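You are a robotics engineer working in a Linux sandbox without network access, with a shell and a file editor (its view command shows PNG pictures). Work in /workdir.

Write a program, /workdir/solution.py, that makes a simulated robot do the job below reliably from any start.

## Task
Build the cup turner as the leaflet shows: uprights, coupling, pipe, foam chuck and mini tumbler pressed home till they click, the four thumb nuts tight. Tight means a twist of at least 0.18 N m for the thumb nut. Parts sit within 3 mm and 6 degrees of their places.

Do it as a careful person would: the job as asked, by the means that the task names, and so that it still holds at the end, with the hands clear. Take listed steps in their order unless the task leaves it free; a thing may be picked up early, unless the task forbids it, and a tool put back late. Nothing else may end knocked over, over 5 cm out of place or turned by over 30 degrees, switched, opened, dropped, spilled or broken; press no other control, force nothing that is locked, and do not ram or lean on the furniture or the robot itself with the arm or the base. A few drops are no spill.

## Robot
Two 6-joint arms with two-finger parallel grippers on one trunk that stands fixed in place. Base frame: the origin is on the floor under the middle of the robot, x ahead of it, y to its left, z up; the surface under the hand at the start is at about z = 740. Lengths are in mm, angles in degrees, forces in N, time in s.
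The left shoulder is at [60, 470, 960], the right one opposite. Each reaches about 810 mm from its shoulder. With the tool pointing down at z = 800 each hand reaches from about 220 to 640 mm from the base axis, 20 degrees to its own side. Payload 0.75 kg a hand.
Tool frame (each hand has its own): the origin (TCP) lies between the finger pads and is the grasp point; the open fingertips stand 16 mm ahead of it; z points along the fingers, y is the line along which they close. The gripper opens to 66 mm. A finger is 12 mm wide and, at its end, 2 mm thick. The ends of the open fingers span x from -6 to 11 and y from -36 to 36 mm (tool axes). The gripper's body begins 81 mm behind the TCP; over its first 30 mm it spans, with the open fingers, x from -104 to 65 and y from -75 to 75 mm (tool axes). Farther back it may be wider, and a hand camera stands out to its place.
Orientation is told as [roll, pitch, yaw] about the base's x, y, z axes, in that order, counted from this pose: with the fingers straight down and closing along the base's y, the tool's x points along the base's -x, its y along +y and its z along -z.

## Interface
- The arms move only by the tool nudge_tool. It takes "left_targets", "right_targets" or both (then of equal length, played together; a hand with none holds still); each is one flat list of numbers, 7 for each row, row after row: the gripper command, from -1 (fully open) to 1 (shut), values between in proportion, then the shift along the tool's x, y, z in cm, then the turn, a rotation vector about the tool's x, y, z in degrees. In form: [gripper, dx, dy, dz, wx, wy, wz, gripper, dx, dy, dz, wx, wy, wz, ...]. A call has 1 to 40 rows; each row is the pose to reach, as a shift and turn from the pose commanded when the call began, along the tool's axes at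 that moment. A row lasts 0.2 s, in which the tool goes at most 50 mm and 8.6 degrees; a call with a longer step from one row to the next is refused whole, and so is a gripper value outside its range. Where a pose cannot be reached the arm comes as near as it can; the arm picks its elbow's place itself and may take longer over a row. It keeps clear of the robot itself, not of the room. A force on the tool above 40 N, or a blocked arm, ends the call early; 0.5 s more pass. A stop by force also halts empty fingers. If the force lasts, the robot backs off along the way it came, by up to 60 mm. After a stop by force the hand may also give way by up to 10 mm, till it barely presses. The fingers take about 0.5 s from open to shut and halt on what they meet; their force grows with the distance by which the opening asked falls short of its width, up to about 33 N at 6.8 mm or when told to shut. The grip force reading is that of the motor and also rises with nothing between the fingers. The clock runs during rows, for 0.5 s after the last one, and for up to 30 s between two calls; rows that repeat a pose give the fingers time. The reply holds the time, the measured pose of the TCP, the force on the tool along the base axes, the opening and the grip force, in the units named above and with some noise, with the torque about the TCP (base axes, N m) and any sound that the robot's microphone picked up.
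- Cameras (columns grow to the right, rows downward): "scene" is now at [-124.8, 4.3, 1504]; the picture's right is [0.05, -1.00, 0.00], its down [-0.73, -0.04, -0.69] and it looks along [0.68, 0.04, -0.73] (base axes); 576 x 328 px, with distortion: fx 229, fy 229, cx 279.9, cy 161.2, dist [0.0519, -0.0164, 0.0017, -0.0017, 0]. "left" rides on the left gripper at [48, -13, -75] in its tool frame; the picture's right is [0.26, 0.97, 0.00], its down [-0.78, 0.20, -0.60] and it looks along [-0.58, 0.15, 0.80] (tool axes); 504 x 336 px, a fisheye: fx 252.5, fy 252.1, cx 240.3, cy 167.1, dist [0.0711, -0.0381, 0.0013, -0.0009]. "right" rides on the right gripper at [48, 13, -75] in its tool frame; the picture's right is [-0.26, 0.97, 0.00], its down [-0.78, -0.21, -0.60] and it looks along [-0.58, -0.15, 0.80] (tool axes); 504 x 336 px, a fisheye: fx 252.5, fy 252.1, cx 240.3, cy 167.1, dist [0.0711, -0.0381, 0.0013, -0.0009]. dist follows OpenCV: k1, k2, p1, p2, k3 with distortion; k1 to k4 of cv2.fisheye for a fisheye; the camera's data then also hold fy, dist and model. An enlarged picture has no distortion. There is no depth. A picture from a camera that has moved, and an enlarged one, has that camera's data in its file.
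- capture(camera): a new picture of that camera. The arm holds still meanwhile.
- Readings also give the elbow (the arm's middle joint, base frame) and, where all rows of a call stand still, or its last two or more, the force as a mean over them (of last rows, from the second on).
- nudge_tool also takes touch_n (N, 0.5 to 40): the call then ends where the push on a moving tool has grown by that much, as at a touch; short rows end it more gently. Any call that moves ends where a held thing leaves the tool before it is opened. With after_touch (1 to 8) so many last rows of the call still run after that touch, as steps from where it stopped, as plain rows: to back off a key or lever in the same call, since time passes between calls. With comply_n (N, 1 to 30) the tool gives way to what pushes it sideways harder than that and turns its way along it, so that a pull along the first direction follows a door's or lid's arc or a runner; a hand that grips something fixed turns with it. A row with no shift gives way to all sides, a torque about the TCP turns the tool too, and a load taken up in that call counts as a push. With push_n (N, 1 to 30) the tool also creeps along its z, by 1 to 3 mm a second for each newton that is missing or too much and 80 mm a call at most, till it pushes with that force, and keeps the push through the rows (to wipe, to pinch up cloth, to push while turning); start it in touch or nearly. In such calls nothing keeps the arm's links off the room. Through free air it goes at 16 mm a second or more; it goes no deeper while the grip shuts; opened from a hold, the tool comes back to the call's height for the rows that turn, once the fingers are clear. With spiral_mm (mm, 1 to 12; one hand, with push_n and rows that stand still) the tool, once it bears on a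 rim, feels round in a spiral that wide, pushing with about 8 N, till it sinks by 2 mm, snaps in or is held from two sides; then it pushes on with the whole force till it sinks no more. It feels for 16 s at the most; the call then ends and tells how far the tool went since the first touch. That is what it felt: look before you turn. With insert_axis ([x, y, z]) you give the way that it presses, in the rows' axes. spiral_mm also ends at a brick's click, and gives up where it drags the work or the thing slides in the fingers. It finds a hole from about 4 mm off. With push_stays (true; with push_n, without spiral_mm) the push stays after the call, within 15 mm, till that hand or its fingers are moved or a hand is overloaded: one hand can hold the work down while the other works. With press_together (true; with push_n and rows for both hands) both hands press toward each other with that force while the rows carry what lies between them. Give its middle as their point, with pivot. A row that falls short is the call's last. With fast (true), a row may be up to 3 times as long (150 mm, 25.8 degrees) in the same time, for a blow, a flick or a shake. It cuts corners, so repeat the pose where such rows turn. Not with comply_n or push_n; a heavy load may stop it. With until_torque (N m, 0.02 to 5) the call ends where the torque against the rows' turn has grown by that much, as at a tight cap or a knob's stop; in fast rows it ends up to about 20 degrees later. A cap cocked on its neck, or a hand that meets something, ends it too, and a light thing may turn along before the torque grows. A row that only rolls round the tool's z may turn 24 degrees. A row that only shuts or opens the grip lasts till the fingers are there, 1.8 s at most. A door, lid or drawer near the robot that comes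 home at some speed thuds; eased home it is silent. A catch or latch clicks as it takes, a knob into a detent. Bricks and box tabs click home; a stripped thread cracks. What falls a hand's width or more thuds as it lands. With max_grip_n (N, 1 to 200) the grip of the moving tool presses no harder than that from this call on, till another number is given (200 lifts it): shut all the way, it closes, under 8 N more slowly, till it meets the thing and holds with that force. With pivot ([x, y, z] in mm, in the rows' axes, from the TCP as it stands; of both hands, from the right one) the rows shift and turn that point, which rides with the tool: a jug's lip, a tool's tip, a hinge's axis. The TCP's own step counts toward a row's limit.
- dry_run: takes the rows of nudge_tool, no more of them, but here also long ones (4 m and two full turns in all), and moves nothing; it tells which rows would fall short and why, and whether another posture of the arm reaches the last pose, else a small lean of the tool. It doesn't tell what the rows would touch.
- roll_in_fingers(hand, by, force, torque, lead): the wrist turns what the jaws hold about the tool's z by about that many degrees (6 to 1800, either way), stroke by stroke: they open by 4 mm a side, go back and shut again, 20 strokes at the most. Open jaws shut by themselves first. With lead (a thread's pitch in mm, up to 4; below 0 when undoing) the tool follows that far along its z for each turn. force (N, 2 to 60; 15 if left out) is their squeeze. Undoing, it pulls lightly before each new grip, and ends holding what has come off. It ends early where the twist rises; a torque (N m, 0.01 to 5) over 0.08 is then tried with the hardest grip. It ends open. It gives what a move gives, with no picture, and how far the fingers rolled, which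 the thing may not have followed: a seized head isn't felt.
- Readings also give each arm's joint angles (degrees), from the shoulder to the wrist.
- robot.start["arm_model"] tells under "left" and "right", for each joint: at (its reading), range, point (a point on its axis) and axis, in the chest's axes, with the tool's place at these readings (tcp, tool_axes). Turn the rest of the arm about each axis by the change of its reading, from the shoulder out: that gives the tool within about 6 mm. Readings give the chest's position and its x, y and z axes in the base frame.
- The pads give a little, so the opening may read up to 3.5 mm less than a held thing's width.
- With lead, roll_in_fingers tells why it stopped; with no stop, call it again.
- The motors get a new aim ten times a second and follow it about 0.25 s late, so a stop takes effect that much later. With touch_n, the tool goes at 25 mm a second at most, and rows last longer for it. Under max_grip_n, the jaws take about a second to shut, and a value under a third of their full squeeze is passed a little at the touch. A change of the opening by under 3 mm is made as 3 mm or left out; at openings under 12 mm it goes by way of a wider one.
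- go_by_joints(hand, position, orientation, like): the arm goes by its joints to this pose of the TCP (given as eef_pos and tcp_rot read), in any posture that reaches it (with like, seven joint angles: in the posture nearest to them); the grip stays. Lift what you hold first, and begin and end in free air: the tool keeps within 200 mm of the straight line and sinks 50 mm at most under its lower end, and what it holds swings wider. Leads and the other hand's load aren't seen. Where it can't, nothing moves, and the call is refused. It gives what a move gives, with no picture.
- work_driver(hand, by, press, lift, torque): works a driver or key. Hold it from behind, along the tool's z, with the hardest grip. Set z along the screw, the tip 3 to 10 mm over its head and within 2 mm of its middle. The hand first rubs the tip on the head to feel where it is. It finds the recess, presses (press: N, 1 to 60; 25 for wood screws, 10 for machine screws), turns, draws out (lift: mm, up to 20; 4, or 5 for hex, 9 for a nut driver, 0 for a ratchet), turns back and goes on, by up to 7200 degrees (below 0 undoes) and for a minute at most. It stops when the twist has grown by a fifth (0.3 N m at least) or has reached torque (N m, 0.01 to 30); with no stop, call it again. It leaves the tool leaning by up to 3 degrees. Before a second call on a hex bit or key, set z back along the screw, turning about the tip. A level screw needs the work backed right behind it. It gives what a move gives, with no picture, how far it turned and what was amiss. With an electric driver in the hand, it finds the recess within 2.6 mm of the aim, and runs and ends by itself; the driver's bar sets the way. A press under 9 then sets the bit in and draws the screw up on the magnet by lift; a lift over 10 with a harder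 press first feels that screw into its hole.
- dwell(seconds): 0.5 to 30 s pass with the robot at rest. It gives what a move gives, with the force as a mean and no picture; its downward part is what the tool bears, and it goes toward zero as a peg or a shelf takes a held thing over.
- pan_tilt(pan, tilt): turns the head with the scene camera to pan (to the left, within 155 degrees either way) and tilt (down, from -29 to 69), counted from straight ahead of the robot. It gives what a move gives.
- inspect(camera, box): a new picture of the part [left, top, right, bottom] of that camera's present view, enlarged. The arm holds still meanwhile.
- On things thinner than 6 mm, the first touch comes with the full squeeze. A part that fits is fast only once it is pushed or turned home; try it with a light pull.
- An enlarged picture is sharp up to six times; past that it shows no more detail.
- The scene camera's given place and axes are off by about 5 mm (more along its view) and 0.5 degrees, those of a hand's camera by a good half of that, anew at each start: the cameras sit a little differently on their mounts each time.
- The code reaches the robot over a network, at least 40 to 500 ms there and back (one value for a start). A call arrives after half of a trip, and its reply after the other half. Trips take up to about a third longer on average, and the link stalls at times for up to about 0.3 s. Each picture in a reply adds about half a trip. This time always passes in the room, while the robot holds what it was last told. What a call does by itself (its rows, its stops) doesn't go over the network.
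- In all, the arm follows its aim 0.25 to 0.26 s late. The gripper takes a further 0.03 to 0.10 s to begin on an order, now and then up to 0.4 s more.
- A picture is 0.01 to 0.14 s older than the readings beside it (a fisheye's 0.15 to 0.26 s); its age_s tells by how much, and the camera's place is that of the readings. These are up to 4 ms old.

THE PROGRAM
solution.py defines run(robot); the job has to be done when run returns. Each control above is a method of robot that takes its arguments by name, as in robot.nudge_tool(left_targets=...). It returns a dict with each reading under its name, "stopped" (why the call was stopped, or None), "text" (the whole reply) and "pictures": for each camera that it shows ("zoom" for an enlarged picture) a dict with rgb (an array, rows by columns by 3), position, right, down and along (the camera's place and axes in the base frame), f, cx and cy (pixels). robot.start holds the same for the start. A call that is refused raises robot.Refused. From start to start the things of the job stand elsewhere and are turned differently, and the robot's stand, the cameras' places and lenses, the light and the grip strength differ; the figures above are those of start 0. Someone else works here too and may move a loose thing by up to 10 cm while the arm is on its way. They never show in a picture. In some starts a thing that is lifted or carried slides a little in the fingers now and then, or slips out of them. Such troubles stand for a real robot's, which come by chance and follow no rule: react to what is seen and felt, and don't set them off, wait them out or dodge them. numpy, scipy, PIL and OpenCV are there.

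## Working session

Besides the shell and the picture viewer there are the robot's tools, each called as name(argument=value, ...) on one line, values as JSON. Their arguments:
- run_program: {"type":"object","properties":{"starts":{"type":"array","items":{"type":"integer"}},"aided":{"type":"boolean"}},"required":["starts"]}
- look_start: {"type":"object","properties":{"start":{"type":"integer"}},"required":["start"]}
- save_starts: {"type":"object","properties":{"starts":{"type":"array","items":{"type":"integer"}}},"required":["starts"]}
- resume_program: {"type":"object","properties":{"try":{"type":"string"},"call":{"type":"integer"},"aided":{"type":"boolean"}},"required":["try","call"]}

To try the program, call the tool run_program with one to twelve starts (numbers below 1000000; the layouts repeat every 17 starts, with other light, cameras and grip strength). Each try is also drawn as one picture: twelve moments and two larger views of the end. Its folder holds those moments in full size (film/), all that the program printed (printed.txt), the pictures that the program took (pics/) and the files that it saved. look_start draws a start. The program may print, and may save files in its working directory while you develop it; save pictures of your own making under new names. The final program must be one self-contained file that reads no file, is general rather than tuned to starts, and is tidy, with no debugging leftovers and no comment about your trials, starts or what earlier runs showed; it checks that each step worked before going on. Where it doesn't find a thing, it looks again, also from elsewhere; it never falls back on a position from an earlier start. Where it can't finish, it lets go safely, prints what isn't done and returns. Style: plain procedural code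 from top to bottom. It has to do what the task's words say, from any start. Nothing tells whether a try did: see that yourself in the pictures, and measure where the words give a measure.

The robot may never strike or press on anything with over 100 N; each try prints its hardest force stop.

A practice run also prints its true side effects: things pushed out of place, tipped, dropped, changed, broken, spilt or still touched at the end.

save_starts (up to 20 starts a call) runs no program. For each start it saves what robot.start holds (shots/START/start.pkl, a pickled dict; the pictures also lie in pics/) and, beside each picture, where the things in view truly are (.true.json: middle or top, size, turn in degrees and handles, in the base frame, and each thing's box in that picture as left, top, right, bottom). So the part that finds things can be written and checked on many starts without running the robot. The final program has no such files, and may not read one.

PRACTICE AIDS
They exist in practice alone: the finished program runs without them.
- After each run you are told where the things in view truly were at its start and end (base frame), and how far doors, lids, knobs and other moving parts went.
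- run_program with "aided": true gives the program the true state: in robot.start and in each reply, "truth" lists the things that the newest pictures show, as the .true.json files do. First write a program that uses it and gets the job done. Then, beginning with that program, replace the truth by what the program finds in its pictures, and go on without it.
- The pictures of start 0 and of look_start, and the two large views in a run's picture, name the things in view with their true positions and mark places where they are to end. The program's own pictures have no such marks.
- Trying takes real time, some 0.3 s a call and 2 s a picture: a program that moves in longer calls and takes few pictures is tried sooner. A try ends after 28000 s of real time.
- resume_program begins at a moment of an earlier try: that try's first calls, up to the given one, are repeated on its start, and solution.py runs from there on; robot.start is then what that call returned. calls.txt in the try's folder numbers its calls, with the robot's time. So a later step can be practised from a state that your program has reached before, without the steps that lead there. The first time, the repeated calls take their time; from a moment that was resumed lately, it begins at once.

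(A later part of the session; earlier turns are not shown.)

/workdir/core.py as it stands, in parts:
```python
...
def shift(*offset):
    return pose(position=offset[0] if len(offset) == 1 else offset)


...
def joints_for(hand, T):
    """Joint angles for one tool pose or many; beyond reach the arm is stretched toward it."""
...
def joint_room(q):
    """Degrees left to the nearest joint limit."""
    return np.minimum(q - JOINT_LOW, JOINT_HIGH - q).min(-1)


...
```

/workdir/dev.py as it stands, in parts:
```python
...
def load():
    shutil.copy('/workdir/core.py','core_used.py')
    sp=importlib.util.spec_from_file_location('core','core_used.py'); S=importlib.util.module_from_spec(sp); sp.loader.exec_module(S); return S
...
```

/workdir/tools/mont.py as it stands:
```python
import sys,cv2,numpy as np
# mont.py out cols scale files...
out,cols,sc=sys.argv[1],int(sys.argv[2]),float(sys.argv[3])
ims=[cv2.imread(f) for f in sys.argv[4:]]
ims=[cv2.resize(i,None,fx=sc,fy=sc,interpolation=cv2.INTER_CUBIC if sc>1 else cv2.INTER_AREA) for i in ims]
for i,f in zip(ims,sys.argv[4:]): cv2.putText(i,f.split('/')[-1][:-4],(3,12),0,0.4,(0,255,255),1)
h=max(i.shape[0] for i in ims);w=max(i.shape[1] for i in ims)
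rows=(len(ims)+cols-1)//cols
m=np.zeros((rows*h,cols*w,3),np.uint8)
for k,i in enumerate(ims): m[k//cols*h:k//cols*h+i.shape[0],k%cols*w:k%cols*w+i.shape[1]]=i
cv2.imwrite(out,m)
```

```bash
cd /workdir; awk '/=== SEAT 12/{f=1} f' runs/049_start81/log.txt | cut -c1-210 | head -70
```

```text
[580 1199s] === SEAT 12 pipe
[580 1199s] station [478.5 156.9 739.1] base [478.5 156.9 739.1] -92
[583 1207s]   #242 tumbler right sc 0.66 su 0 [ 0.3 -0.6  0.3  0.1  0.1  0.3] 0.5s
[584 1210s]   settle 1 [ 0.9  1.  -0.4  0.2  0.  -0.1]
[588 1215s]   settle 3 [-1.  -0.  -0.3  0.1 -0.5  0.2]
[589 1221s]   shut tcp [ 636.6 -271.7  791.1] F [-8.7 -2.5  1.7] M [-0.08, -0.11, -0.04] w 57.8 g 32.5
[592 1227s]   #243 tumbler right sc 0.60 su 4 [ 0.3  0.2 -2.6  0.   2.2 -0.2] 0.2s
[592 1227s]   #244 tumbler right sc 0.60 su 1 [ 0.3  0.2 -2.8  0.   2.3 -0.3] 0.2s
[592 1227s]   held seen True [ -0.7  -2.6   2.2 -15.    2.3   0.6]
[593 1230s]   settle 1 [ 0.1  0.4 -0.5 -0.1 -0.1  0.3]
[596 1236s]   set_aside tumbler [ 473.6 -379.8  766.1]
[596 1236s] PLAN pipe right w 21.4  here tcp [ 710.7 -286.9  778.3] z [0.61, 0.51, -0.61] x [0.36, -0.86, -0.35] 3.8s
[598 1244s]   #245 pipe right sc 0.68 su 6 [ 5.4  4.2  1.1 -0.   0.2  1. ] 0.4s
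[599 1247s]   settle 1 [-0.2  0.7 -0.1 -0.2 -0.   0.3]
[607 1258s]   settle 7 [-0.2 -0.2 -0.1 -0.1 -0.2 -0.3]
[608 1259s]   shut tcp [ 717.7 -282.6  779.9] F [-1.7 -1.1  0.1] M [-0.07, -0.05, -0.09] w 19.7 g 32.6
[609 1261s] PLAN pipe right w 21.4  air tcp [499.4 -84.5 948.9] z [0.22, 0.5, -0.84] x [0.13, -0.87, -0.48] 5.1s
[611 1269s]   #246 pipe right sc 0.70 su 9 [ 0.3  3.1  0.4  0.3  0.  -0.3] 0.5s
[611 1269s]   held seen True [ -1.2  -7.    4.2 -38.9  -0.6  22.7]
[611 1269s] PLAN pipe left w 26.6 firm air tcp [496.2  91.7 963.3] z [0.25, 0.0, -0.97] x [0.0, -1.0, -0.0] 0.8s
[613 1274s]   #247 pipe left sc 0.52 su 0 [-0.2 -0.2  0.5  0.2 -0.1  0.1] 0.2s
[615 1278s]   settle 2 [ 0.2  0.9 -1.3 -0.1 -0.  -0. ]
[619 1283s] PRINT Setback: the pipe was not reached, as something is in the hand's way.
[625 1295s]   #248 left tray scene sc 0.90 su 2 [-0.9 -0.3 -0.2 -0.   0.1 -0.1] 0.3s
[626 1295s]   #249 right tray scene sc 0.85 su 4 [ 4.2  4.5  0.  -0.1  0.1  1.3] 0.5s
[630 1295s]   #250 search pipe scene sc 0.05 su 0 ov 0.02 [ 657.9 -469.7  753.8] up [1.0, -0.0, 0.02] 1.0s
[631 1295s]   #251 search pipe scene sc 0.24 su 0 ov 0.17 [ 735.3 -507.5  754.2] up [1.0, -0.0, 0.01] 1.4s
[632 1295s]   #252 search pipe scene sc 0.24 su 1 ov 0.14 [ 723.6 -556.8  753. ] up [1.0, -0.0, 0.02] 0.8s
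[633 1295s]   #253 search pipe scene sc 0.25 su 1 ov 0.14 [ 723.6 -556.2  753. ] up [1.0, -0.0, 0.01] 1.6s
[636 1309s]   #254 search pipe left sc 0.41 su 0 ov 0.02 [835.1 176.9 753.3] up [1.0, -0.0, 0.02] 0.9s
[637 1309s]   #255 search pipe left sc 0.40 su 0 ov -0.06 [836.4 174.7 752.9] up [1.0, -0.0, -0.01] 1.7s
[638 1309s]   #256 search pipe left sc 0.23 su 1 ov 0.07 [524.9 -95.1 759. ] up [1.0, 0.0, 0.01] 2.0s
[639 1309s]   #257 search pipe left sc 0.24 su 0 ov 0.07 [524.4 -94.6 758.9] up [1.0, 0.0, 0.01] 2.0s
[643 1326s]   #258 search pipe left sc 0.60 su 3 ov 0.36 [802.1 341.3 753. ] up [1.0, -0.0, -0.05] 1.5s
[644 1333s] PLAN pipe left w 26.6 firm air tcp [488.8  91.7 953.6] z [1.0, 0.0, -0.01] x [0.0, -1.0, -0.0] 0.8s
[646 1342s]   #259 pipe left sc 0.00 su 0 [ 0.  0.  0. -0. -0.  0.] 0.0s
[646 1342s] PRINT Setback: the pipe is not where it was.
[650 1353s]   #260 left tray scene sc 0.90 su 2 [-0.9 -0.3 -0.2 -0.   0.1 -0. ] 0.3s
[651 1353s]   #261 right tray scene sc 0.84 su 2 [ 0.   0.1  0.  -0.1  0.1  0. ] 0.4s
[655 1353s]   #262 search pipe scene sc 0.04 su 0 ov 0.03 [ 665.1 -428.2  755.6] up [1.0, -0.0, 0.03] 1.6s
[656 1353s]   #263 search pipe scene sc 0.21 su 0 ov 0.13 [ 724.7 -498.9  754. ] up [1.0, -0.0, 0.0] 0.9s
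[657 1353s]   #264 search pipe scene sc 0.24 su 0 ov 0.13 [ 720.8 -554.3  754. ] up [1.0, -0.0, 0.03] 1.5s
[658 1353s]   #265 search pipe scene sc 0.25 su 0 ov 0.13 [ 720.9 -554.4  753.8] up [1.0, -0.0, 0.03] 0.8s
[661 1366s]   #266 search pipe left sc 0.40 su 0 ov -0.00 [835.3 177.1 753.2] up [1.0, 0.0, 0.02] 1.1s
[662 1366s]   #267 search pipe left sc 0.36 su 0 ov -0.02 [834.4 174.1 754.2] up [1.0, 0.0, 0.01] 1.9s
[663 1366s]   #268 search pipe left sc 0.09 su 0 ov 0.00 [430.4 -14.  774. ] up [1.0, -0.0, 0.0] 1.7s
[664 1366s]   #269 search pipe left sc 0.20 su 1 ov -0.01 [406.7  28.9 771.1] up [1.0, -0.0, 0.03] 1.3s
[668 1383s]   #270 search pipe left sc 0.50 su 1 ov 0.33 [802.3 339.7 753.1] up [1.0, -0.0, -0.01] 1.7s
[669 1383s]   #271 search pipe left sc 0.34 su 3 ov 0.11 [801.4 339.1 753.8] up [1.0, 0.0, 0.08] 1.8s
[670 1392s] PLAN pipe left w 26.6 firm air tcp [488.8  91.7 953.6] z [1.0, 0.0, -0.01] x [0.0, -1.0, -0.0] 0.6s
[672 1401s]   #272 pipe left sc 0.00 su 0 [ 0.  0.  0. -0. -0. -0.] 0.0s
[672 1401s] PRINT Setback: the pipe is not where it was.
[676 1412s]   #273 left tray scene sc 0.90 su 2 [-0.9 -0.3 -0.2 -0.   0.1 -0. ] 0.3s
[677 1412s]   #274 right tray scene sc 0.85 su 2 [ 0.   0.1  0.  -0.1  0.1  0. ] 0.4s
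[681 1412s]   #275 search pipe scene sc 0.05 su 1 ov 0.00 [ 659.5 -433.8  754.8] up [1.0, -0.0, 0.03] 1.4s
[682 1412s]   #276 search pipe scene sc 0.23 su 0 ov 0.17 [ 733.5 -506.7  752.9] up [1.0, 0.0, 0.01] 0.9s
[683 1412s]   #277 search pipe scene sc 0.23 su 1 ov 0.14 [ 720.7 -551.3  753.5] up [1.0, 0.0, 0.03] 1.5s
[684 1412s]   #278 search pipe scene sc 0.25 su 0 ov 0.14 [ 721.  -552.3  754.2] up [1.0, -0.0, 0.03] 1.1s
[687 1425s]   #279 search pipe left sc 0.25 su 0 ov 0.23 [840.2 115.8 753.7] up [1.0, -0.0, 0.02] 1.0s
[688 1425s]   #280 search pipe left sc 0.42 su 0 ov -0.01 [835.1 178.  753.1] up [1.0, 0.0, 0.01] 1.2s
[689 1425s]   #281 search pipe left sc 0.07 su 0 ov 0.00 [437.6 -19.9 774.8] up [1.0, -0.0, 0.02] 1.4s
[690 1425s]   #282 search pipe left sc 0.19 su 1 ov -0.01 [407.8  30.6 771.1] up [1.0, 0.0, 0.03] 2.0s
[694 1442s]   #283 search pipe left sc 0.10 su 0 ov 0.11 [662.  407.1 774.6] up [1.0, -0.0, 0.02] 1.3s
[695 1442s]   #284 search pipe left sc 0.11 su 0 ov 0.15 [642.4 406.1 773.8] up [1.0, 0.0, 0.03] 2.0s
[696 1451s] PLAN pipe left w 26.6 firm air tcp [488.8  91.7 953.6] z [1.0, 0.0, -0.01] x [0.0, -1.0, -0.0] 0.8s
[698 1460s]   #285 pipe left sc 0.00 su 0 [ 0.  0.  0.  0. -0. -0.] 0.0s
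[698 1460s] PRINT Setback: the pipe is not where it was.
[702 1471s]   #286 left tray scene sc 0.90 su 2 [-0.9 -0.3 -0.2 -0.   0.1 -0.1] 0.4s
[703 1471s]   #287 right tray scene sc 0.85 su 2 [ 0.   0.1  0.  -0.1  0.1  0. ] 0.4s
[707 1471s]   #288 search pipe scene sc 0.03 su 0 ov 0.03 [ 652.7 -453.8  754.5] up [1.0, 0.0, 0.01] 1.4s
```

View /workdir/runs/049_start81/film.png

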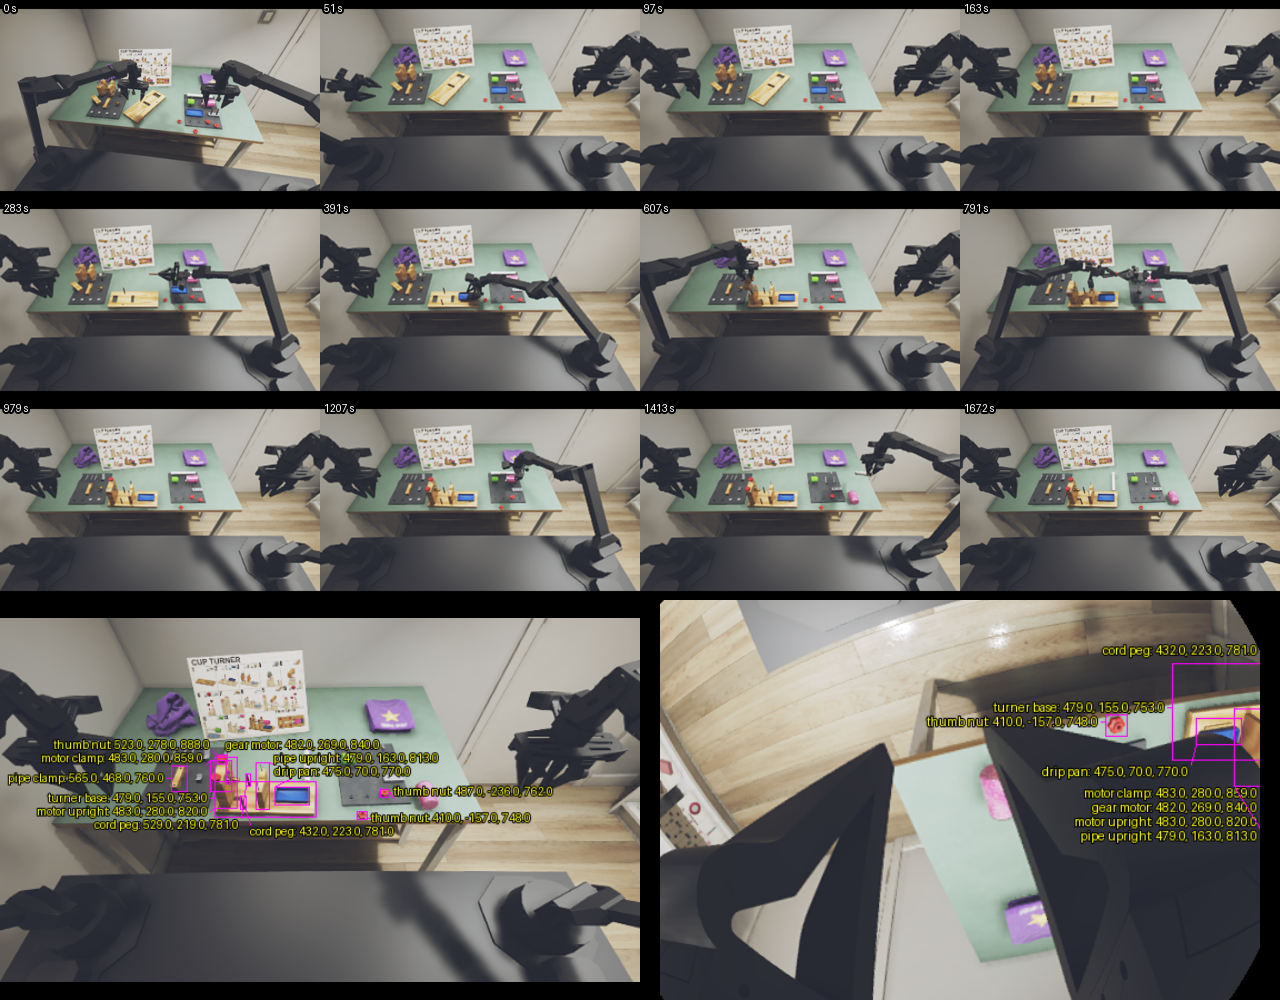

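```bash
cd /workdir; sed -n '610,622p' runs/049_start81/calls.txt | cut -c1-330; ls runs/049_start81 | head -30; cat /tmp/crop.py; python tools/mont.py /tmp/m.jpg 2 1 runs/049_start81/ov/246.jpg runs/049_start81/ov/247.jpg
```

```text
610 1268.7 s nudge_tool
611 1268.9 s inspect
612 1274.2 s nudge_tool
613 1274.3 s inspect
614 1276.6 s nudge_tool
615 1277.8 s nudge_tool
616 1279.5 s nudge_tool
617 1280.8 s nudge_tool
618 1282.0 s nudge_tool
619 1283.3 s nudge_tool
620 1284.4 s nudge_tool
621 1286.2 s nudge_tool
622 1287.3 s nudge_tool
__pycache__
calls.txt
core_used.py
film
film.png
log.txt
ov
pics
printed.txt
solution.py
state_0.pkl
state_1.pkl
state_10.pkl
state_11.pkl
state_12.pkl
state_2.pkl
state_3.pkl
state_4.pkl
state_5.pkl
state_6.pkl
state_7.pkl
state_8.pkl
state_9.pkl
import sys,pickle,cv2,numpy as np
sys.path.insert(0,'/workdir'); sys.path.insert(0,'/workdir/tools')
import importlib.util
sp=importlib.util.spec_from_file_location('core','/workdir/core.py'); S=importlib.util.module_from_spec(sp); sp.loader.exec_module(S)
import dev
def crop(fn,model=None,T=None,size=300,k=1.25):
    d=dev.replay(S,fn); v=d['view']; m=model or d.get('model') or S.MODELS[d['kind']]; T=d['fit']['pose'] if T is None else T
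    px=S.project(v,S.apply(T,m['hull'])); c=(px.max(0)+px.min(0))/2; h=(px.max(0)-px.min(0)).max()/2*k; s=size/(2*h)
    A=np.array([[s,0,size/2-s*c[0]],[0,s,size/2-s*c[1]]]); raw=cv2.warpAffine(np.ascontiguousarray(d['pic']['rgb'][...,::-1]),A,(size,size),flags=cv2.INTER_CUBIC)
    ov=raw.copy(); kk=S.visible_edges(v,m,T)
    for p in S.project(v,S.apply(T,m['points'][kk])): cv2.circle(ov,tuple(np.round((A@np.r_[p,1])*8).astype(int)),5,(0,255,255),-1,cv2.LINE_AA,3)
    cv2.putText(raw,fn.split('/')[-1][:-4],(3,12),0,0.45,(0,255,255),1)
    return np.vstack([raw,ov])
if __name__=='__main__':
    cv2.imwrite('/tmp/m.jpg',np.hstack([crop(f'/workdir/runs/{sys.argv[1]}/ov/{int(n):03d}.pkl') for n in sys.argv[2:]]))
```

View /tmp/m.jpg

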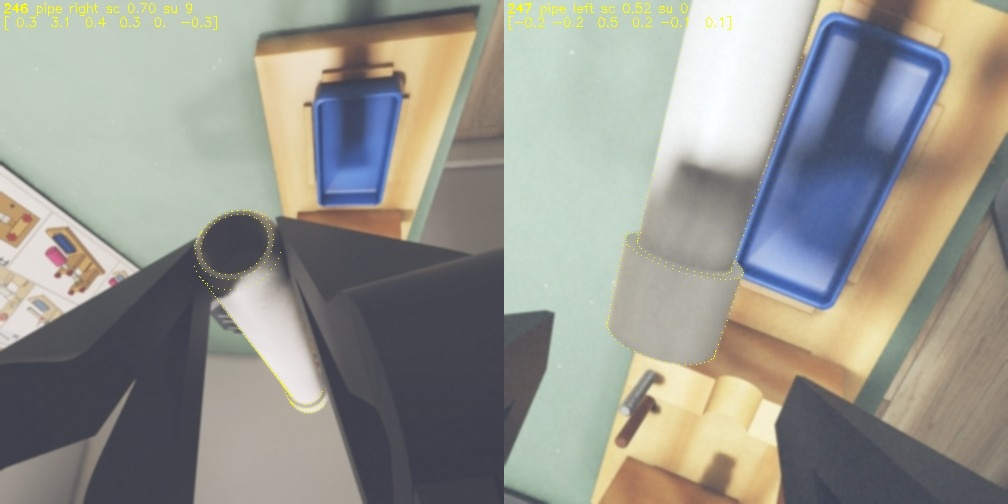

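```bash
cd /workdir; python - <<'E'
import sys,pickle,numpy as np; sys.path.insert(0,'/workdir'); import core as S
np.set_printoptions(suppress=True,precision=1)
d=pickle.load(open('runs/049_start81/ov/247.pkl','rb')); T=d['tools']['left'][0]
w,a,_=pickle.load(open('runs/049_start81/state_12.pkl','rb')); print(a['left']['offsets'],a['left']['friction'])
for k in (0,27,45): 
    q=S.joints_for('left',T@S.shift(0,0,k)); print(k,q,S.joint_room(q),(T@S.shift(0,0,k))[:3,3])
print(d['tools']['right'][0][:3,3])
E
grep -n "out of reach\|>>" runs/049_start81/log.txt | cut -c1-220 | tail -20; grep -h "settle" runs/049_*/log.txt | awk '{print $4}' | sort -n | uniq -c
```

```text
[-0.7  0.2 -0.3  2.4  0.6 -1.7] [0.2 0.4 0.5 0.1 0.2 0.1]
0 [ -45.4   40.    39.8   10.4   89.7 -134.8] 15.83902568987692 [ 485.8   89.6 1010.6]
27 [ -44.9   40.5   44.    10.3   85.  -135.1] 20.044937230561644 [492.7  89.6 984.4]
45 [ -44.5   41.2   46.2   10.3   82.2 -135.3] 21.828856522715483 [497.2  89.5 967. ]
[497.9 -81.6 962.9]
244:[220 492s]   >> nudge_tool None ['heard: snap']
275:[245 532s]   >> nudge_tool None ['heard: snap']
466:[452 933s]   >> nudge_tool stopped in row 15 (left hand): the torque grew by the amount asked; the commanded pose is now the measured one ['stopped in row 15 (left hand): the torque grew by the amount asked; the comm
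532:[541 1128s]   >> nudge_tool stopped in row 15 (left hand): the torque grew by the amount asked; the commanded pose is now the measured one ['stopped in row 15 (left hand): the torque grew by the amount asked; the com
569:[576 1193s]   >> nudge_tool None ['heard: snap']
     71 0
    195 1
     88 2
     40 3
      9 4
      2 5
      2 6
      3 7
      1 8
      2 9
```

```bash
cd /workdir; awk '/=== SEAT 18/{f=1} f' runs/049_start77/log.txt | cut -c1-210 | head -90
```

```text
[824 1622s] === SEAT 18 foam chuck
[824 1622s] station [311.5  43.2 739.5] base [311.5  43.2 739.5] -90
[824 1622s] PLAN foam chuck right w 44 firm here tcp [ 522.3 -228.7  783.6] z [0.0, 0.01, -1.0] x [-0.04, -1.0, -0.01] 0.8s
[826 1629s]   #331 foam chuck right sc 0.49 su 7 [-2.7  0.7  2.5 -0.6  0.1 -2. ] 0.3s
[827 1631s]   settle 1 [-0.6 -0.1  1.7  0.2  0.1  0.1]
[830 1635s]   settle 2 [ 0.   0.2  0.7  0.4 -0.3  0.1]
[831 1636s]   >> nudge_tool stopped in row 2 (right hand): the held thing left the tool; the commanded pose is now the measured one ['stopped in row 2 (right hand): the held thing left the tool; the commanded p
[833 1639s] PLAN foam chuck right w 44 firm seat tcp [311.1 -45.  850.9] z [0.0, 0.01, -1.0] x [-0.01, -1.0, -0.01] 1.0s
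[840 1652s]   hold_down tcp [316.1 167.4 892.7] F [ 3.  -2.6 21.8] M [0.08, 0.18, 0.03] w 2.2 g 0.3
[841 1652s]   #332 base+ right sc 0.60 su 0 [-0.1  0.2 -0.4  0.1 -0.1 -0.2] 0.7s
[841 1652s]   #333 foam chuck right sc 0.29 su 0 [-0.   0.   0.5 -0.   0.  -0. ] 0.3s
[841 1652s]   #334 foam chuck right sc 0.40 su 8 [ 0.5 -7.5 -0.1 10.3 -0.1  0.4] 0.4s
[841 1652s]   #335 foam chuck right sc 0.43 su 4 [  0.4  -8.1 -11.2   8.9  -0.    0. ] 0.4s
[841 1652s]   held seen True [ 9.3 -0.6  0.3  0.  -9.9 -0.4]
[844 1659s]   settle 2 [ 0.7  0.9  0.5  0.5 -0.1  0.2]
[845 1659s]   #336 base+ right sc 0.61 su 0 [-0.  -0.3 -0.7  0.   0.1 -0. ] 0.5s
[845 1659s]   #337 foam chuck right sc 0.30 su 0 [ 0.   0.7  0.2  0.5 -0.  -0.1] 0.1s
[845 1659s]   #338 foam chuck right sc 0.56 su 4 [-0.2  7.5 -0.3 -6.3 -0.  -0.5] 0.2s
[845 1659s]   held seen True [ 0.8 -0.3 -0.4  0.1 -3.5  0.1]
[849 1665s]   settle 3 [ 0.4  0.3 -0.1 -0.3  0.   0.1]
[850 1665s]   #339 base+ right sc 0.56 su 1 [-0.7 -0.2  0.5 -0.2  0.1  0. ] 0.5s
[850 1665s]   #340 foam chuck right sc 0.52 su 0 [-0.   0.   0.1  0.1 -0.1  0. ] 0.1s
[850 1665s]   #341 foam chuck right sc 0.52 su 0 [-0.   0.   0.1  0.1 -0.1  0. ] 0.2s
[850 1665s]   held seen True [ 0.8 -0.3 -0.5  0.1 -3.7  0.1]
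[851 1668s]   settle 1 [ 0.1  0.8 -0.1  0.   0.4 -0. ]
[852 1668s]   #342 base+ right sc 0.51 su 0 [ 0.1  0.5 -0.3  0.1 -0.1  0.1] 0.7s
[852 1668s]   #343 foam chuck right sc 0.52 su 0 [-0.   0.  -0.  -0.  -0.1  0. ] 0.3s
[852 1668s]   #344 foam chuck right sc 0.51 su 0 [-0.   0.  -0.  -0.  -0.1  0. ] 0.4s
[852 1668s]   held seen True [ 0.8 -0.2 -0.5  0.2 -3.6  0.1]
[853 1670s]   push n2 f0 miss [-0.1 -0.5 -0.8 -0.5  0.2 -0.2] tcp [309.6 -70.7 848.6] F [-3.2 -5.6  0.7] help [315.9 167.5 892.7] [ 1.3 -1.6 19.8]
[854 1672s]   push n2 f0 miss [ 0.9 -3.6 -1.3 -0.5  0.2 -0.3] tcp [310.6 -69.3 848.1] F [-3.2 -9.   4.1] help [316.  167.6 892.7] [ 1.2 -1.1 20.7]
[855 1675s]   push n13 f4 miss [-1.5  3.5  0.9  0.5 -0.1  0. ] tcp [308.2 -65.  850. ] F [ 5.2  6.  -3.4] help [316.  167.4 892.7] [ 0.6  2.1 20.5]
[856 1676s]   push n2 f4 miss [-0.9  2.4  0.5  0.3 -0.3  0.2] tcp [308.8 -60.  849.6] F [-1.  -5.3 -0.2] help [316.  167.4 892.7] [ 0.2  1.8 20.7]
[857 1677s]   push n3 f4 miss [-0.  -0.2 -0.1 -0.  -0.1 -0.1] tcp [309.7 -50.2 849.1] F [-2.4 -9.   0.4] help [316.  167.5 892.7] [ 0.4  2.8 20.3]
[858 1678s]   push n2 f4 miss [ 0.2 -0.5 -0.5 -0.1  0.  -0.1] tcp [310.  -45.7 848.8] F [ -2.7 -10.4   0.6] help [316.  167.5 892.7] [ 1.6  2.8 21.9]
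[859 1680s]   push n2 f4 miss [ 0.6 -3.2 -1.  -0.4  0.1 -0.2] tcp [310.4 -43.9 848.4] F [ -2.7 -14.    2.6] help [316.  167.6 892.7] [ 0.5  2.9 21.1]
[860 1681s]   >> nudge_tool None ['heard: snap']
[860 1681s]   push n2 f4 miss [ 0.8 -3.9 -0.9 -0.6  0.2 -0.3] tcp [310.6 -42.8 848.6] F [ -4.2 -16.2   3.5] help [316.  167.6 892.7] [ 0.   3.3 20.7]
[861 1682s]   work_in left -0.6 tcp [310.5 -42.9 849. ] F [-2.3 -0.8 -0.8] M [-0.05, 0.02, 0.07] w 43.7 g 31.1
[864 1686s] SAVED 19 real 2587 cpu 396 {'real_nudge_tool': 1887, 'n_nudge_tool': 678, 'real_pan_tilt': 2, 'n_pan_tilt': 1, 'real_capture': 1, 'n_capture': 1, 'real_inspect': 277, 'n_inspect': 184}
[864 1686s] === SEAT 19 tumbler
[864 1686s] station [310.7  43.4 739.5] base [310.7  43.4 739.5] -90
[864 1686s] PLAN tumbler right w 54 firm here tcp [ 512.4 -362.8  788.6] z [-0.0, -0.0, -1.0] x [-0.07, -1.0, 0.0] 1.8s
[867 1695s]   #345 tumbler right sc 0.41 su 3 [-3.  -0.2  1.7 -0.  -0.   0. ] 0.4s
[867 1695s]   #346 search tumbler right sc 0.41 su -9 ov 0.34 [ 510.3 -351.   781.3] up [-1.0, 0.0, 0.0] 1.6s
[868 1699s]   settle 1 [-0.3 -0.5 -0.6 -0.1  0.1  0. ]
[869 1700s]   settle 0 [ 0.5 -0.1 -0.3  0.  -0.  -0.4]
[870 1702s]   shut tcp [ 510.  -363.1  790.2] F [ 0.   0.1 -0.2] M [0.03, -0.11, 0.02] w 53.0 g 30.8
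[871 1704s] PLAN tumbler right w 54 firm seat tcp [310.2 -46.  849.9] z [0.0, 0.0, -1.0] x [-0.01, -1.0, -0.0] 2.4s
[878 1719s]   hold_down tcp [314.5 167.4 892.7] F [ 1.1 -1.4 21.5] M [0.0, 0.12, -0.02] w 2.2 g 0.2
[879 1719s]   #347 base+ right sc 0.20 su 1 [ 0.8 -0.   0.6  0.  -0.2 -0.2] 0.8s
[879 1719s]   #348 base+ right sc 0.20 su 1 [ 0.7  0.   0.5  0.1 -0.3 -0.2] 1.2s
[879 1719s] PRINT Setback: the base is not where it was.
[885 1732s]   #349 left tray scene sc 0.86 su 2 [-1.   0.5 -0.2 -0.1  0.1  0. ] 0.4s
[886 1732s]   #350 right tray scene sc 0.92 su 1 [-3.  -0.1 -0.1  0.  -0.1  0.1] 0.4s
[890 1732s]   #351 search base scene sc 0.40 su 0 ov 0.10 [310.6  42.6 819.1] up [0.0, -0.0, 1.0] 2.9s
[891 1732s]   #352 search base scene sc 0.11 su 0 ov 0.05 [ 301.6 -138.7  817.8] up [-0.0, 0.0, 1.0] 2.2s
[892 1732s]   #353 search base scene sc 0.12 su 0 ov 0.04 [ 303.2 -128.   818.1] up [0.0, -0.0, 1.0] 3.7s
[893 1732s]   #354 search base scene sc 0.12 su 0 ov 0.04 [310.6  82.6 818.9] up [0.0, -0.0, 1.0] 2.2s
[894 1732s]   #355 search base scene sc 0.40 su 0 ov 0.10 [310.5  42.6 819.3] up [0.0, -0.0, 1.0] 3.6s
[897 1751s]   #356 search base left sc 0.11 su 1 ov 0.02 [318.1  29.8 817.3] up [-0.0, 0.0, 1.0] 2.5s
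[898 1751s]   #357 search base left sc 0.31 su 1 ov 0.03 [311.8  43.4 816.6] up [-0.0, 0.0, 1.0] 4.1s
[902 1765s]   #358 search base left sc 0.08 su 0 ov 0.06 [346.8  61.2 818.3] up [-0.0, -0.0, 1.0] 4.6s
[906 1775s]   #359 search base left sc 0.03 su 0 ov 0.00 [413.1 278.7 817.6] up [0.0, -0.0, 1.0] 4.3s
[907 1775s]   #360 search base left sc 0.03 su 0 ov 0.01 [420.6 314.1 817.8] up [-0.0, -0.0, 1.0] 2.7s
[908 1785s] PLAN tumbler right w 54 firm seat tcp [310.2 -46.7 851.4] z [-0.0, -0.0, -1.0] x [-0.0, -1.0, 0.0] 2.5s
[915 1802s]   hold_down tcp [314.  167.7 893. ] F [ 1.6 -2.4 20.5] M [0.04, 0.16, 0.01] w 2.2 g 0.0
[916 1802s]   #361 base+ right sc 0.21 su 1 [ 1.  -0.1  0.5 -0.2 -0.2 -0.3] 0.9s
[916 1802s]   #362 base+ right sc 0.21 su 0 [ 1.   1.2  0.3  0.  -0.2 -0.4] 1.1s
[916 1802s] PRINT Setback: the base is not where it was.
[922 1814s]   #363 left tray scene sc 0.86 su 2 [-1.   0.5 -0.2 -0.1  0.1  0. ] 0.3s
[923 1814s]   #364 right tray scene sc 0.92 su 1 [-3.  -0.1 -0.1  0.  -0.1  0.1] 0.4s
[927 1814s]   #365 search base scene sc 0.40 su 0 ov 0.10 [310.5  42.5 819.1] up [0.0, -0.0, 1.0] 3.5s
[928 1814s]   #366 search base scene sc 0.14 su 0 ov 0.01 [ 308.8 -138.   817.8] up [0.0, -0.0, 1.0] 2.3s
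[929 1814s]   #367 search base scene sc 0.12 su 0 ov 0.04 [ 302.9 -127.6  818.4] up [0.0, 0.0, 1.0] 3.6s
[930 1814s]   #368 search base scene sc 0.12 su 0 ov 0.04 [310.9  82.9 818.4] up [0.0, -0.0, 1.0] 2.1s
[931 1814s]   #369 search base scene sc 0.40 su 0 ov 0.10 [310.4  42.6 819.3] up [0.0, -0.0, 1.0] 3.0s
[934 1834s]   #370 search base left sc 0.21 su 1 ov 0.00 [311.2  39.3 816.9] up [-0.0, -0.0, 1.0] 2.7s
[935 1834s]   #371 search base left sc 0.36 su 2 ov 0.04 [311.9  40.8 815.3] up [-0.0, 0.01, 1.0] 2.3s
[939 1845s]   #372 search base left sc 0.08 su 0 ov 0.07 [322.9  76.4 818.3] up [-0.0, -0.0, 1.0] 1.8s
[943 1853s]   #373 search base left sc 0.02 su 0 ov 0.00 [420.6 282.  818.8] up [-0.0, 0.0, 1.0] 3.3s
[944 1859s] PLAN tumbler right w 54 firm seat tcp [310.2 -46.8 851.3] z [-0.0, -0.0, -1.0] x [-0.0, -1.0, 0.0] 2.0s
[951 1875s]   hold_down tcp [314.  168.7 892.6] F [ 0.  -1.6 23.3] M [0.03, 0.05, 0.02] w 2.2 g 0.1
[952 1875s]   #374 base+ right sc 0.21 su 1 [ 1.1  0.7  0.1 -0.1 -0.1 -0.3] 0.8s
[952 1875s]   #375 base+ right sc 0.21 su 0 [ 1.2  0.9  0.1 -0.  -0.2 -0.4] 0.7s
[952 1875s] PRINT Setback: the base is not where it was.
[958 1886s]   #376 left tray scene sc 0.86 su 2 [-1.   0.5 -0.2 -0.1  0.1  0. ] 0.3s
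[959 1886s]   #377 right tray scene sc 0.92 su 1 [-3.  -0.1 -0.1  0.  -0.1  0.1] 0.4s
[963 1886s]   #378 search base scene sc 0.40 su 0 ov 0.10 [310.5  42.5 819.1] up [0.0, -0.0, 1.0] 3.6s
[964 1886s]   #379 search base scene sc 0.11 su 0 ov 0.05 [ 301.6 -138.7  817.7] up [-0.0, 0.0, 1.0] 3.4s
```

```bash
cd /workdir; python tools/mont.py /tmp/m.jpg 3 0.9 runs/049_start77/ov/{342,347,351,357}.jpg $(grep "base is not where" -B1 runs/049_start77/log.txt | grep -o "#[0-9]*" | head -2 | tr -d '#' | xargs -I{} printf "runs/049_start77/ov/%03d.jpg " {}); grep -h "base is not where" -B2 runs/049_start{77,81}/log.txt | cut -c1-150 | head -24
```

```text
[390 736s]   #206 base+ left sc 0.20 su 5 [ 1.5  3.7  0.1  0.  -0.3  0.1] 0.8s
[390 736s]   #207 base+ left sc 0.31 su 5 [11.4  6.7 -1.   0.2 -0.2  4.3] 1.0s
[390 736s] PRINT Setback: the base is not where it was.
--
[489 933s]   #234 base+ left sc 0.05 su 2 [-2.  -0.6 -0.4 -0.  -0.2  0.6] 0.6s
[489 933s]   #235 base+ left sc 0.08 su 2 [-7.7  5.8  0.1 -0.  -0.   1.2] 1.0s
[489 933s] PRINT Setback: the base is not where it was.
--
[879 1719s]   #347 base+ right sc 0.20 su 1 [ 0.8 -0.   0.6  0.  -0.2 -0.2] 0.8s
[879 1719s]   #348 base+ right sc 0.20 su 1 [ 0.7  0.   0.5  0.1 -0.3 -0.2] 1.2s
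[879 1719s] PRINT Setback: the base is not where it was.
--
[916 1802s]   #361 base+ right sc 0.21 su 1 [ 1.  -0.1  0.5 -0.2 -0.2 -0.3] 0.9s
[916 1802s]   #362 base+ right sc 0.21 su 0 [ 1.   1.2  0.3  0.  -0.2 -0.4] 1.1s
[916 1802s] PRINT Setback: the base is not where it was.
--
[952 1875s]   #374 base+ right sc 0.21 su 1 [ 1.1  0.7  0.1 -0.1 -0.1 -0.3] 0.8s
[952 1875s]   #375 base+ right sc 0.21 su 0 [ 1.2  0.9  0.1 -0.  -0.2 -0.4] 0.7s
[952 1875s] PRINT Setback: the base is not where it was.
--
[1013 2004s]   #398 base+ right sc 0.23 su 1 [ 0.7  0.9 -0.  -0.1 -0.1 -0.3] 0.8s
[1013 2004s]   #399 base+ right sc 0.23 su 0 [ 0.7  1.   0.3  0.1 -0.2 -0.4] 1.1s
[1013 2004s] PRINT Setback: the base is not where it was.
--
```

View /tmp/m.jpg

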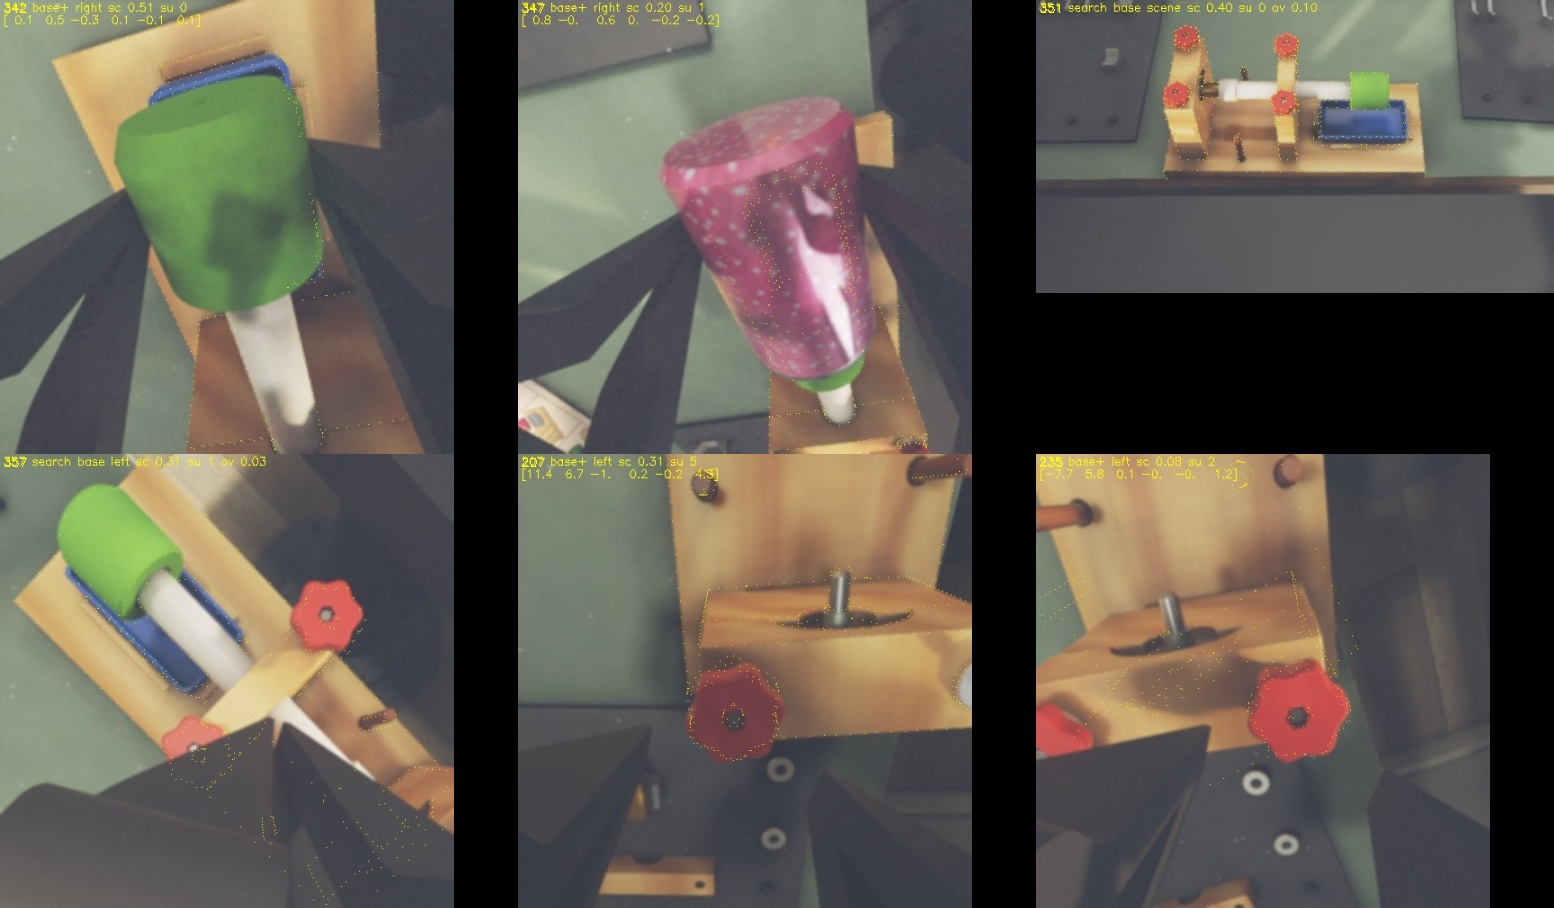

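```bash
cd /workdir; awk '/=== SEAT 9/{f=1} /=== SEAT 11/{f=0} f' runs/049_start77/log.txt | grep -v "search\|SAVED\|settle\|held seen" | cut -c1-170 | awk 'length>0' | grep -n "" | sed -n '28,125p' | cut -d: -f2-
```

```text
[342 639s]   #204 thumb nut left sc 0.56 su 0 [ 0.   0.1 -0.1  0.2 -0.   0.1] TRUE ([317.0, -182.0, 751.0], -63.0, 46) [358.1 186.4 903.2] 0.4s
[342 639s]   #205 thumb nut left sc 0.56 su 0 [ 0.   0.1 -0.1  0.2 -0.1  0.1] TRUE ([317.0, -182.0, 751.0], -63.0, 46) [358.1 186.4 903.2] 0.6s
[343 642s]   push n2 f0 miss [ 1.  -0.3  2.5 -0.2 -0.4  0. ] tcp [358.8 186.5 910.5] F [-1.  -0.2 14.3]
[344 643s]   push n2 f0 miss [-0.1  0.4 -0.3 -0.  -0.3  0. ] tcp [357.7 187.2 905.2] F [-0.8 -0.1  1.8]
[345 644s]   push n2 f0 miss [ 0.5  0.4  3.1 -0.1 -0.3  0. ] tcp [358.2 187.2 903.7] F [-0.6  0.2 15.5]
[346 646s]   push n2 f0 miss [ 0.5  0.3  3.1 -0.1 -0.3  0. ] tcp [358.2 187.1 903.7] F [-2.5  4.6 11.1]
[347 647s]   push n1 f4 miss [ 0.4  0.3  2.6 -0.2 -0.2 -0.1] tcp [358.2 187.2 903.8] F [-4.6  3.8  7.7]
[348 648s]   push n1 f8 miss [ 0.6  0.4  2.4 -0.1 -0.3  0. ] tcp [358.3 187.2 903.7] F [-2.5  3.5 15.5]
[349 649s]   work_in left 6.1 tcp [358.1 187.1 903.8] F [ 0.4 -1.3  2.6] M [-0.03, 0.0, 0.05] w 25.9 g 31.0
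[350 650s]   roll 20 False j5 -49.8 dq 0.1 twist 0.02 w 25.9 [357.8 187.1 903.9]
[351 653s]   roll 200 False j5 149.3 dq -0.6 twist -0.09 w 25.9 [356.8 187.2 903.8]
[354 659s]   regrip z 904.0 want 903.7
[355 663s]   roll 300 False j5 149.3 dq -1.0 twist -0.06 w 25.9 [357.2 189.5 902.7]
[358 669s]   regrip z 902.7 want 903.7
[359 673s]   roll 300 False j5 149.9 dq -0.3 twist -0.07 w 25.9 [357.2 191.3 901.8]
[362 679s]   regrip z 902.1 want 903.7
[363 682s]   roll 300 False j5 149.7 dq -0.7 twist -0.08 w 25.9 [357.2 194.4 901.4]
[366 689s]   regrip z 901.3 want 903.7
[367 692s]   roll 300 False j5 150.1 dq -0.1 twist -0.05 w 25.9 [356.5 196.  900. ]
[371 700s]   regrip z 904.9 want 903.7
[372 705s]   roll 299 False j5 149.4 dq -0.6 twist -0.06 w 25.9 [357.1 196.  903.7]
[375 711s]   regrip z 903.7 want 903.7
[376 715s]   roll 300 False j5 149.6 dq -0.7 twist -0.06 w 25.9 [357.  196.2 902.9]
[379 721s]   regrip z 903.0 want 903.7
[380 723s]   >> nudge_tool stopped in row 10 (left hand): the torque grew by the amount asked; the commanded pose is now the measured one ['stopped in row 10 (left hand):
[381 724s]   roll 300 True j5 -3.7 dq -1.1 twist 0.14 w 25.9 [357.8 197.  902.6]
[384 729s]   regrip z 903.9 want 903.7
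[385 730s]   roll 10 False j5 -117.8 dq -3.2 twist -0.26 w 25.9 [358.5 196.7 903.8]
[386 732s]   roll 7 False j5 -111.5 dq -3.6 twist -0.33 w 25.9 [358.4 196.7 903.8]
[390 736s]   #206 base+ left sc 0.20 su 5 [ 1.5  3.7  0.1  0.  -0.3  0.1] 0.8s
[390 736s]   #207 base+ left sc 0.31 su 5 [11.4  6.7 -1.   0.2 -0.2  4.3] 1.0s
[390 736s] PRINT Setback: the base is not where it was.
[394 743s]   #208 left tray scene sc 0.80 su 1 [-1.  -0.5 -0.1 -0.   0.1  0.2] 0.4s
[395 743s]   #209 right tray scene sc 0.88 su 1 [-3.  -0.1 -0.1  0.  -0.   0.1] 0.4s
[403 756s]   #213 base+ left sc 0.41 su 3 [ 0.3 -1.7  1.3  0.4 -0.1  0.2] 0.7s
[403 756s]   #214 base+ left sc 0.42 su 2 [ 0.4 -1.7  1.3  0.4 -0.   0.1] 0.7s
[403 756s]   #215 thumb nut left sc 0.80 su 3 [  0.7  -0.5  -2.4  -0.1  -0.5 -21.3] TRUE ([317.0, -182.0, 751.0], -63.0, 46) [359.7 196.8 888.1] 0.3s
[403 756s]   look_in_seat True 0.80 [  0.5   0.7   0.    0.7  -0.2 -21.3]
[403 756s] === SEAT 10 thumb nut
[403 756s] station [329.7  70.4 739.5] base [329.7  70.4 739.5] -85
[403 756s] PLAN thumb nut right w 31  here tcp [ 311.3 -264.4  765.7] z [0.56, -0.13, -0.82] x [-0.79, 0.2, -0.58] 2.5s
[406 766s]   #216 thumb nut right sc 0.62 su 1 [-2.   2.1  2.1 -0.8  0.9 -1.6] TRUE ([313.0, -269.0, 753.0], 61.0, 64) [ 317.7 -264.2  753.7] 0.4s
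[413 783s]   shut tcp [ 310.  -261.7  768.8] F [-0.7 -0.2 -0.2] M [-0.08, -0.06, -0.01] w 30.0 g 31.1
[414 785s] PLAN thumb nut right w 31  stop tcp [294.7 -25.7 783.4] z [-0.5, -0.0, -0.86] x [-0.86, 0.0, 0.5] 4.2s
[416 793s]   #218 thumb nut right sc 0.63 su 1 [ 0.6  0.1 -0.6  0.6  0.8 -0.2] TRUE ([282.0, -31.0, 791.0], 60.0, 1) [285.5 -26.7 790.6] 0.2s
[421 801s] PLAN thumb nut left w 27 firm here tcp [284.8 -26.4 780.6] z [-0.0, -0.0, -1.0] x [-0.87, -0.5, 0.0] 0.5s
[424 809s]   #219 thumb nut left sc 0.61 su 9 [ 1.9 -0.1 -3.3  1.1 -0.7  0.4] TRUE ([281.0, -31.0, 769.0], 60.0, 0) [286.7 -26.5 766.3] 0.3s
[428 815s]   shut tcp [286.1 -27.3 777.7] F [ 1.4 -3.1 -0. ] M [0.07, -0.01, 0.02] w 25.9 g 30.2
[429 817s] PLAN thumb nut left w 27 firm seat tcp [279.3 191.6 905.7] z [0.0, 0.0, -1.0] x [-0.82, -0.57, -0.0] 0.8s
[431 821s]   #220 base+ left sc 0.40 su 3 [ 0.9 -1.  -0.4  0.5 -0.2  0.2] 0.5s
[431 821s]   #221 base+ left sc 0.41 su 0 [ 1.7 -0.2 -0.  -0.1 -0.2  0.6] 0.6s
[431 821s]   #222 thumb nut left sc 0.48 su 1 [-0.2  0.2 -0.3  0.2  0.4  0. ] TRUE ([279.0, 189.0, 919.0], 64.0, 1) [280.5 191.3 918.4] 0.3s
[431 821s]   #223 thumb nut left sc 0.48 su 1 [-0.1  0.2 -0.3  0.2  0.4  0. ] TRUE ([279.0, 189.0, 919.0], 64.0, 1) [280.5 191.3 918.4] 0.6s
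[434 827s]   #224 base+ left sc 0.43 su 1 [ 0.3  0.   0.1 -0.  -0.2  0.4] 0.7s
[434 827s]   #225 thumb nut left sc 0.52 su 0 [ 0.1  0.  -0.1 -0.1 -0.2  0.1] TRUE ([278.0, 187.0, 906.0], 64.0, 0) [279.5 189.4 905. ] 0.4s
[434 827s]   #226 thumb nut left sc 0.52 su 0 [ 0.1  0.  -0.1 -0.1 -0.2  0.1] TRUE ([278.0, 187.0, 906.0], 64.0, 0) [279.6 189.5 905. ] 0.6s
[439 833s]   #227 base+ left sc 0.41 su 1 [ 0.1 -0.4 -0.2  0.4 -0.2  0.1] 0.7s
[439 833s]   #228 base+ left sc 0.40 su 2 [-0.4 -0.6 -0.1  0.5 -0.2 -0.1] 0.6s
[439 833s]   #229 thumb nut left sc 0.51 su 0 [-0. -0. -0.  0. -0. -0.] TRUE ([278.0, 188.0, 906.0], 64.0, 0) [279.7 190.8 905.6] 0.2s
[439 833s]   #230 thumb nut left sc 0.51 su 0 [ 0.  0. -0.  0. -0. -0.] TRUE ([278.0, 188.0, 906.0], 64.0, 0) [279.7 190.9 905.6] 0.6s
[443 839s]   #231 base+ left sc 0.42 su 2 [-0.4 -0.5 -1.2  0.4 -0.2 -0.2] 0.6s
[443 839s]   #232 thumb nut left sc 0.54 su 0 [ 0.   0.  -0.1  0.  -0.1 -0.1] TRUE ([278.0, 187.0, 906.0], 64.0, 0) [279.8 189.6 905.8] 0.2s
[443 839s]   #233 thumb nut left sc 0.54 su 0 [ 0.   0.  -0.1  0.  -0.1 -0.1] TRUE ([278.0, 187.0, 906.0], 64.0, 0) [279.8 189.6 905.7] 0.3s
[444 841s]   push n2 f0 miss [-1.1  1.2 -0.6  0.3  0.  -0.1] tcp [278.7 190.7 912.1] F [-0.6 -1.3  2.6]
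[445 842s]   push n2 f0 miss [-0.8  1.1 -0.9  0.3 -0.1  0. ] tcp [279.  190.7 906.2] F [ 1.4 -0.3  1.9]
[446 844s]   push n2 f0 miss [-0.8  1.1  2.4  0.3 -0.1  0. ] tcp [279.1 190.7 905.1] F [-3.3  2.1 18.4]
[447 845s]   work_in left 5.4 tcp [278.9 190.6 905.2] F [0.1 0.  1.8] M [0.01, -0.09, 0.0] w 25.9 g 31.1
[448 847s]   roll 20 False j5 -64.6 dq -0.3 twist -0.07 w 25.9 [278.9 190.5 905.2]
[449 849s]   roll 215 False j5 149.7 dq -0.6 twist -0.06 w 25.9 [279.4 192.1 904.9]
[452 856s]   regrip z 904.7 want 903.8
[453 859s]   roll 300 False j5 149.4 dq -0.8 twist -0.04 w 25.9 [279.9 192.3 903.9]
[456 865s]   regrip z 903.9 want 903.8
[457 869s]   roll 300 False j5 149.8 dq -0.5 twist -0.03 w 25.9 [279.5 192.4 903.1]
[460 875s]   regrip z 903.1 want 903.8
[461 879s]   roll 300 False j5 149.4 dq -0.7 twist -0.04 w 25.9 [279.8 192.7 902.5]
[464 885s]   regrip z 902.3 want 903.8
[465 888s]   roll 300 False j5 149.9 dq -0.6 twist -0.07 w 25.9 [278.4 193.1 901.5]
[468 895s]   regrip z 901.7 want 903.8
[469 898s]   roll 299 False j5 149.3 dq -0.7 twist -0.06 w 25.9 [276.4 193.6 900.9]
[473 906s]   regrip z 904.5 want 903.8
[474 911s]   roll 301 False j5 149.2 dq -0.8 twist -0.06 w 25.9 [272.4 194.9 902.9]
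[477 917s]   regrip z 903.0 want 903.8
[478 919s]   >> nudge_tool stopped in row 11 (left hand): the torque grew by the amount asked; the commanded pose is now the measured one ['stopped in row 11 (left hand):
[479 920s]   roll 300 True j5 6.9 dq -1.2 twist 0.06 w 25.9 [270.9 194.4 902.3]
[482 925s]   regrip z 904.0 want 903.8
[483 926s]   roll 10 False j5 -107.5 dq -3.1 twist -0.29 w 26.2 [271.  194.8 903.9]
[484 928s]   roll 4 False j5 -103.9 dq -3.5 twist -0.32 w 26.2 [270.8 195.  903.5]
[485 929s]   roll 4 False j5 -99.7 dq -3.3 twist -0.35 w 26.2 [270.5 195.1 903.2]
[489 933s]   #234 base+ left sc 0.05 su 2 [-2.  -0.6 -0.4 -0.  -0.2  0.6] 0.6s
[489 933s]   #235 base+ left sc 0.08 su 2 [-7.7  5.8  0.1 -0.  -0.   1.2] 1.0s
[489 933s] PRINT Setback: the base is not where it was.
[493 939s]   #236 left tray scene sc 0.85 su 1 [-1.  -0.5 -0.1 -0.   0.1  0.2] 0.4s
[494 939s]   #237 right tray scene sc 0.89 su 0 [-3.  -0.1 -0.1  0.  -0.   0.1] 0.4s
[528 1020s]   #252 base+ left sc 0.37 su 2 [ 0.1 -1.4 -0.3  0.4 -0.2 -0.1] 0.8s
[528 1020s]   #253 base+ left sc 0.36 su 1 [ 0.1 -1.4 -0.2  0.3 -0.2 -0.1] 1.0s
[528 1020s]   #254 thumb nut left sc 0.58 su 6 [  0.3  -1.4  -1.5   0.5  -0.1 -25.7] TRUE ([270.0, 194.0, 888.0], 21.0, 0) [271.4 195.8 887.3] 0.4s
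[528 1020s]   look_in_seat True 0.58 [ -1.2  -0.6   0.   -0.2  -0.4 -25.7]
```

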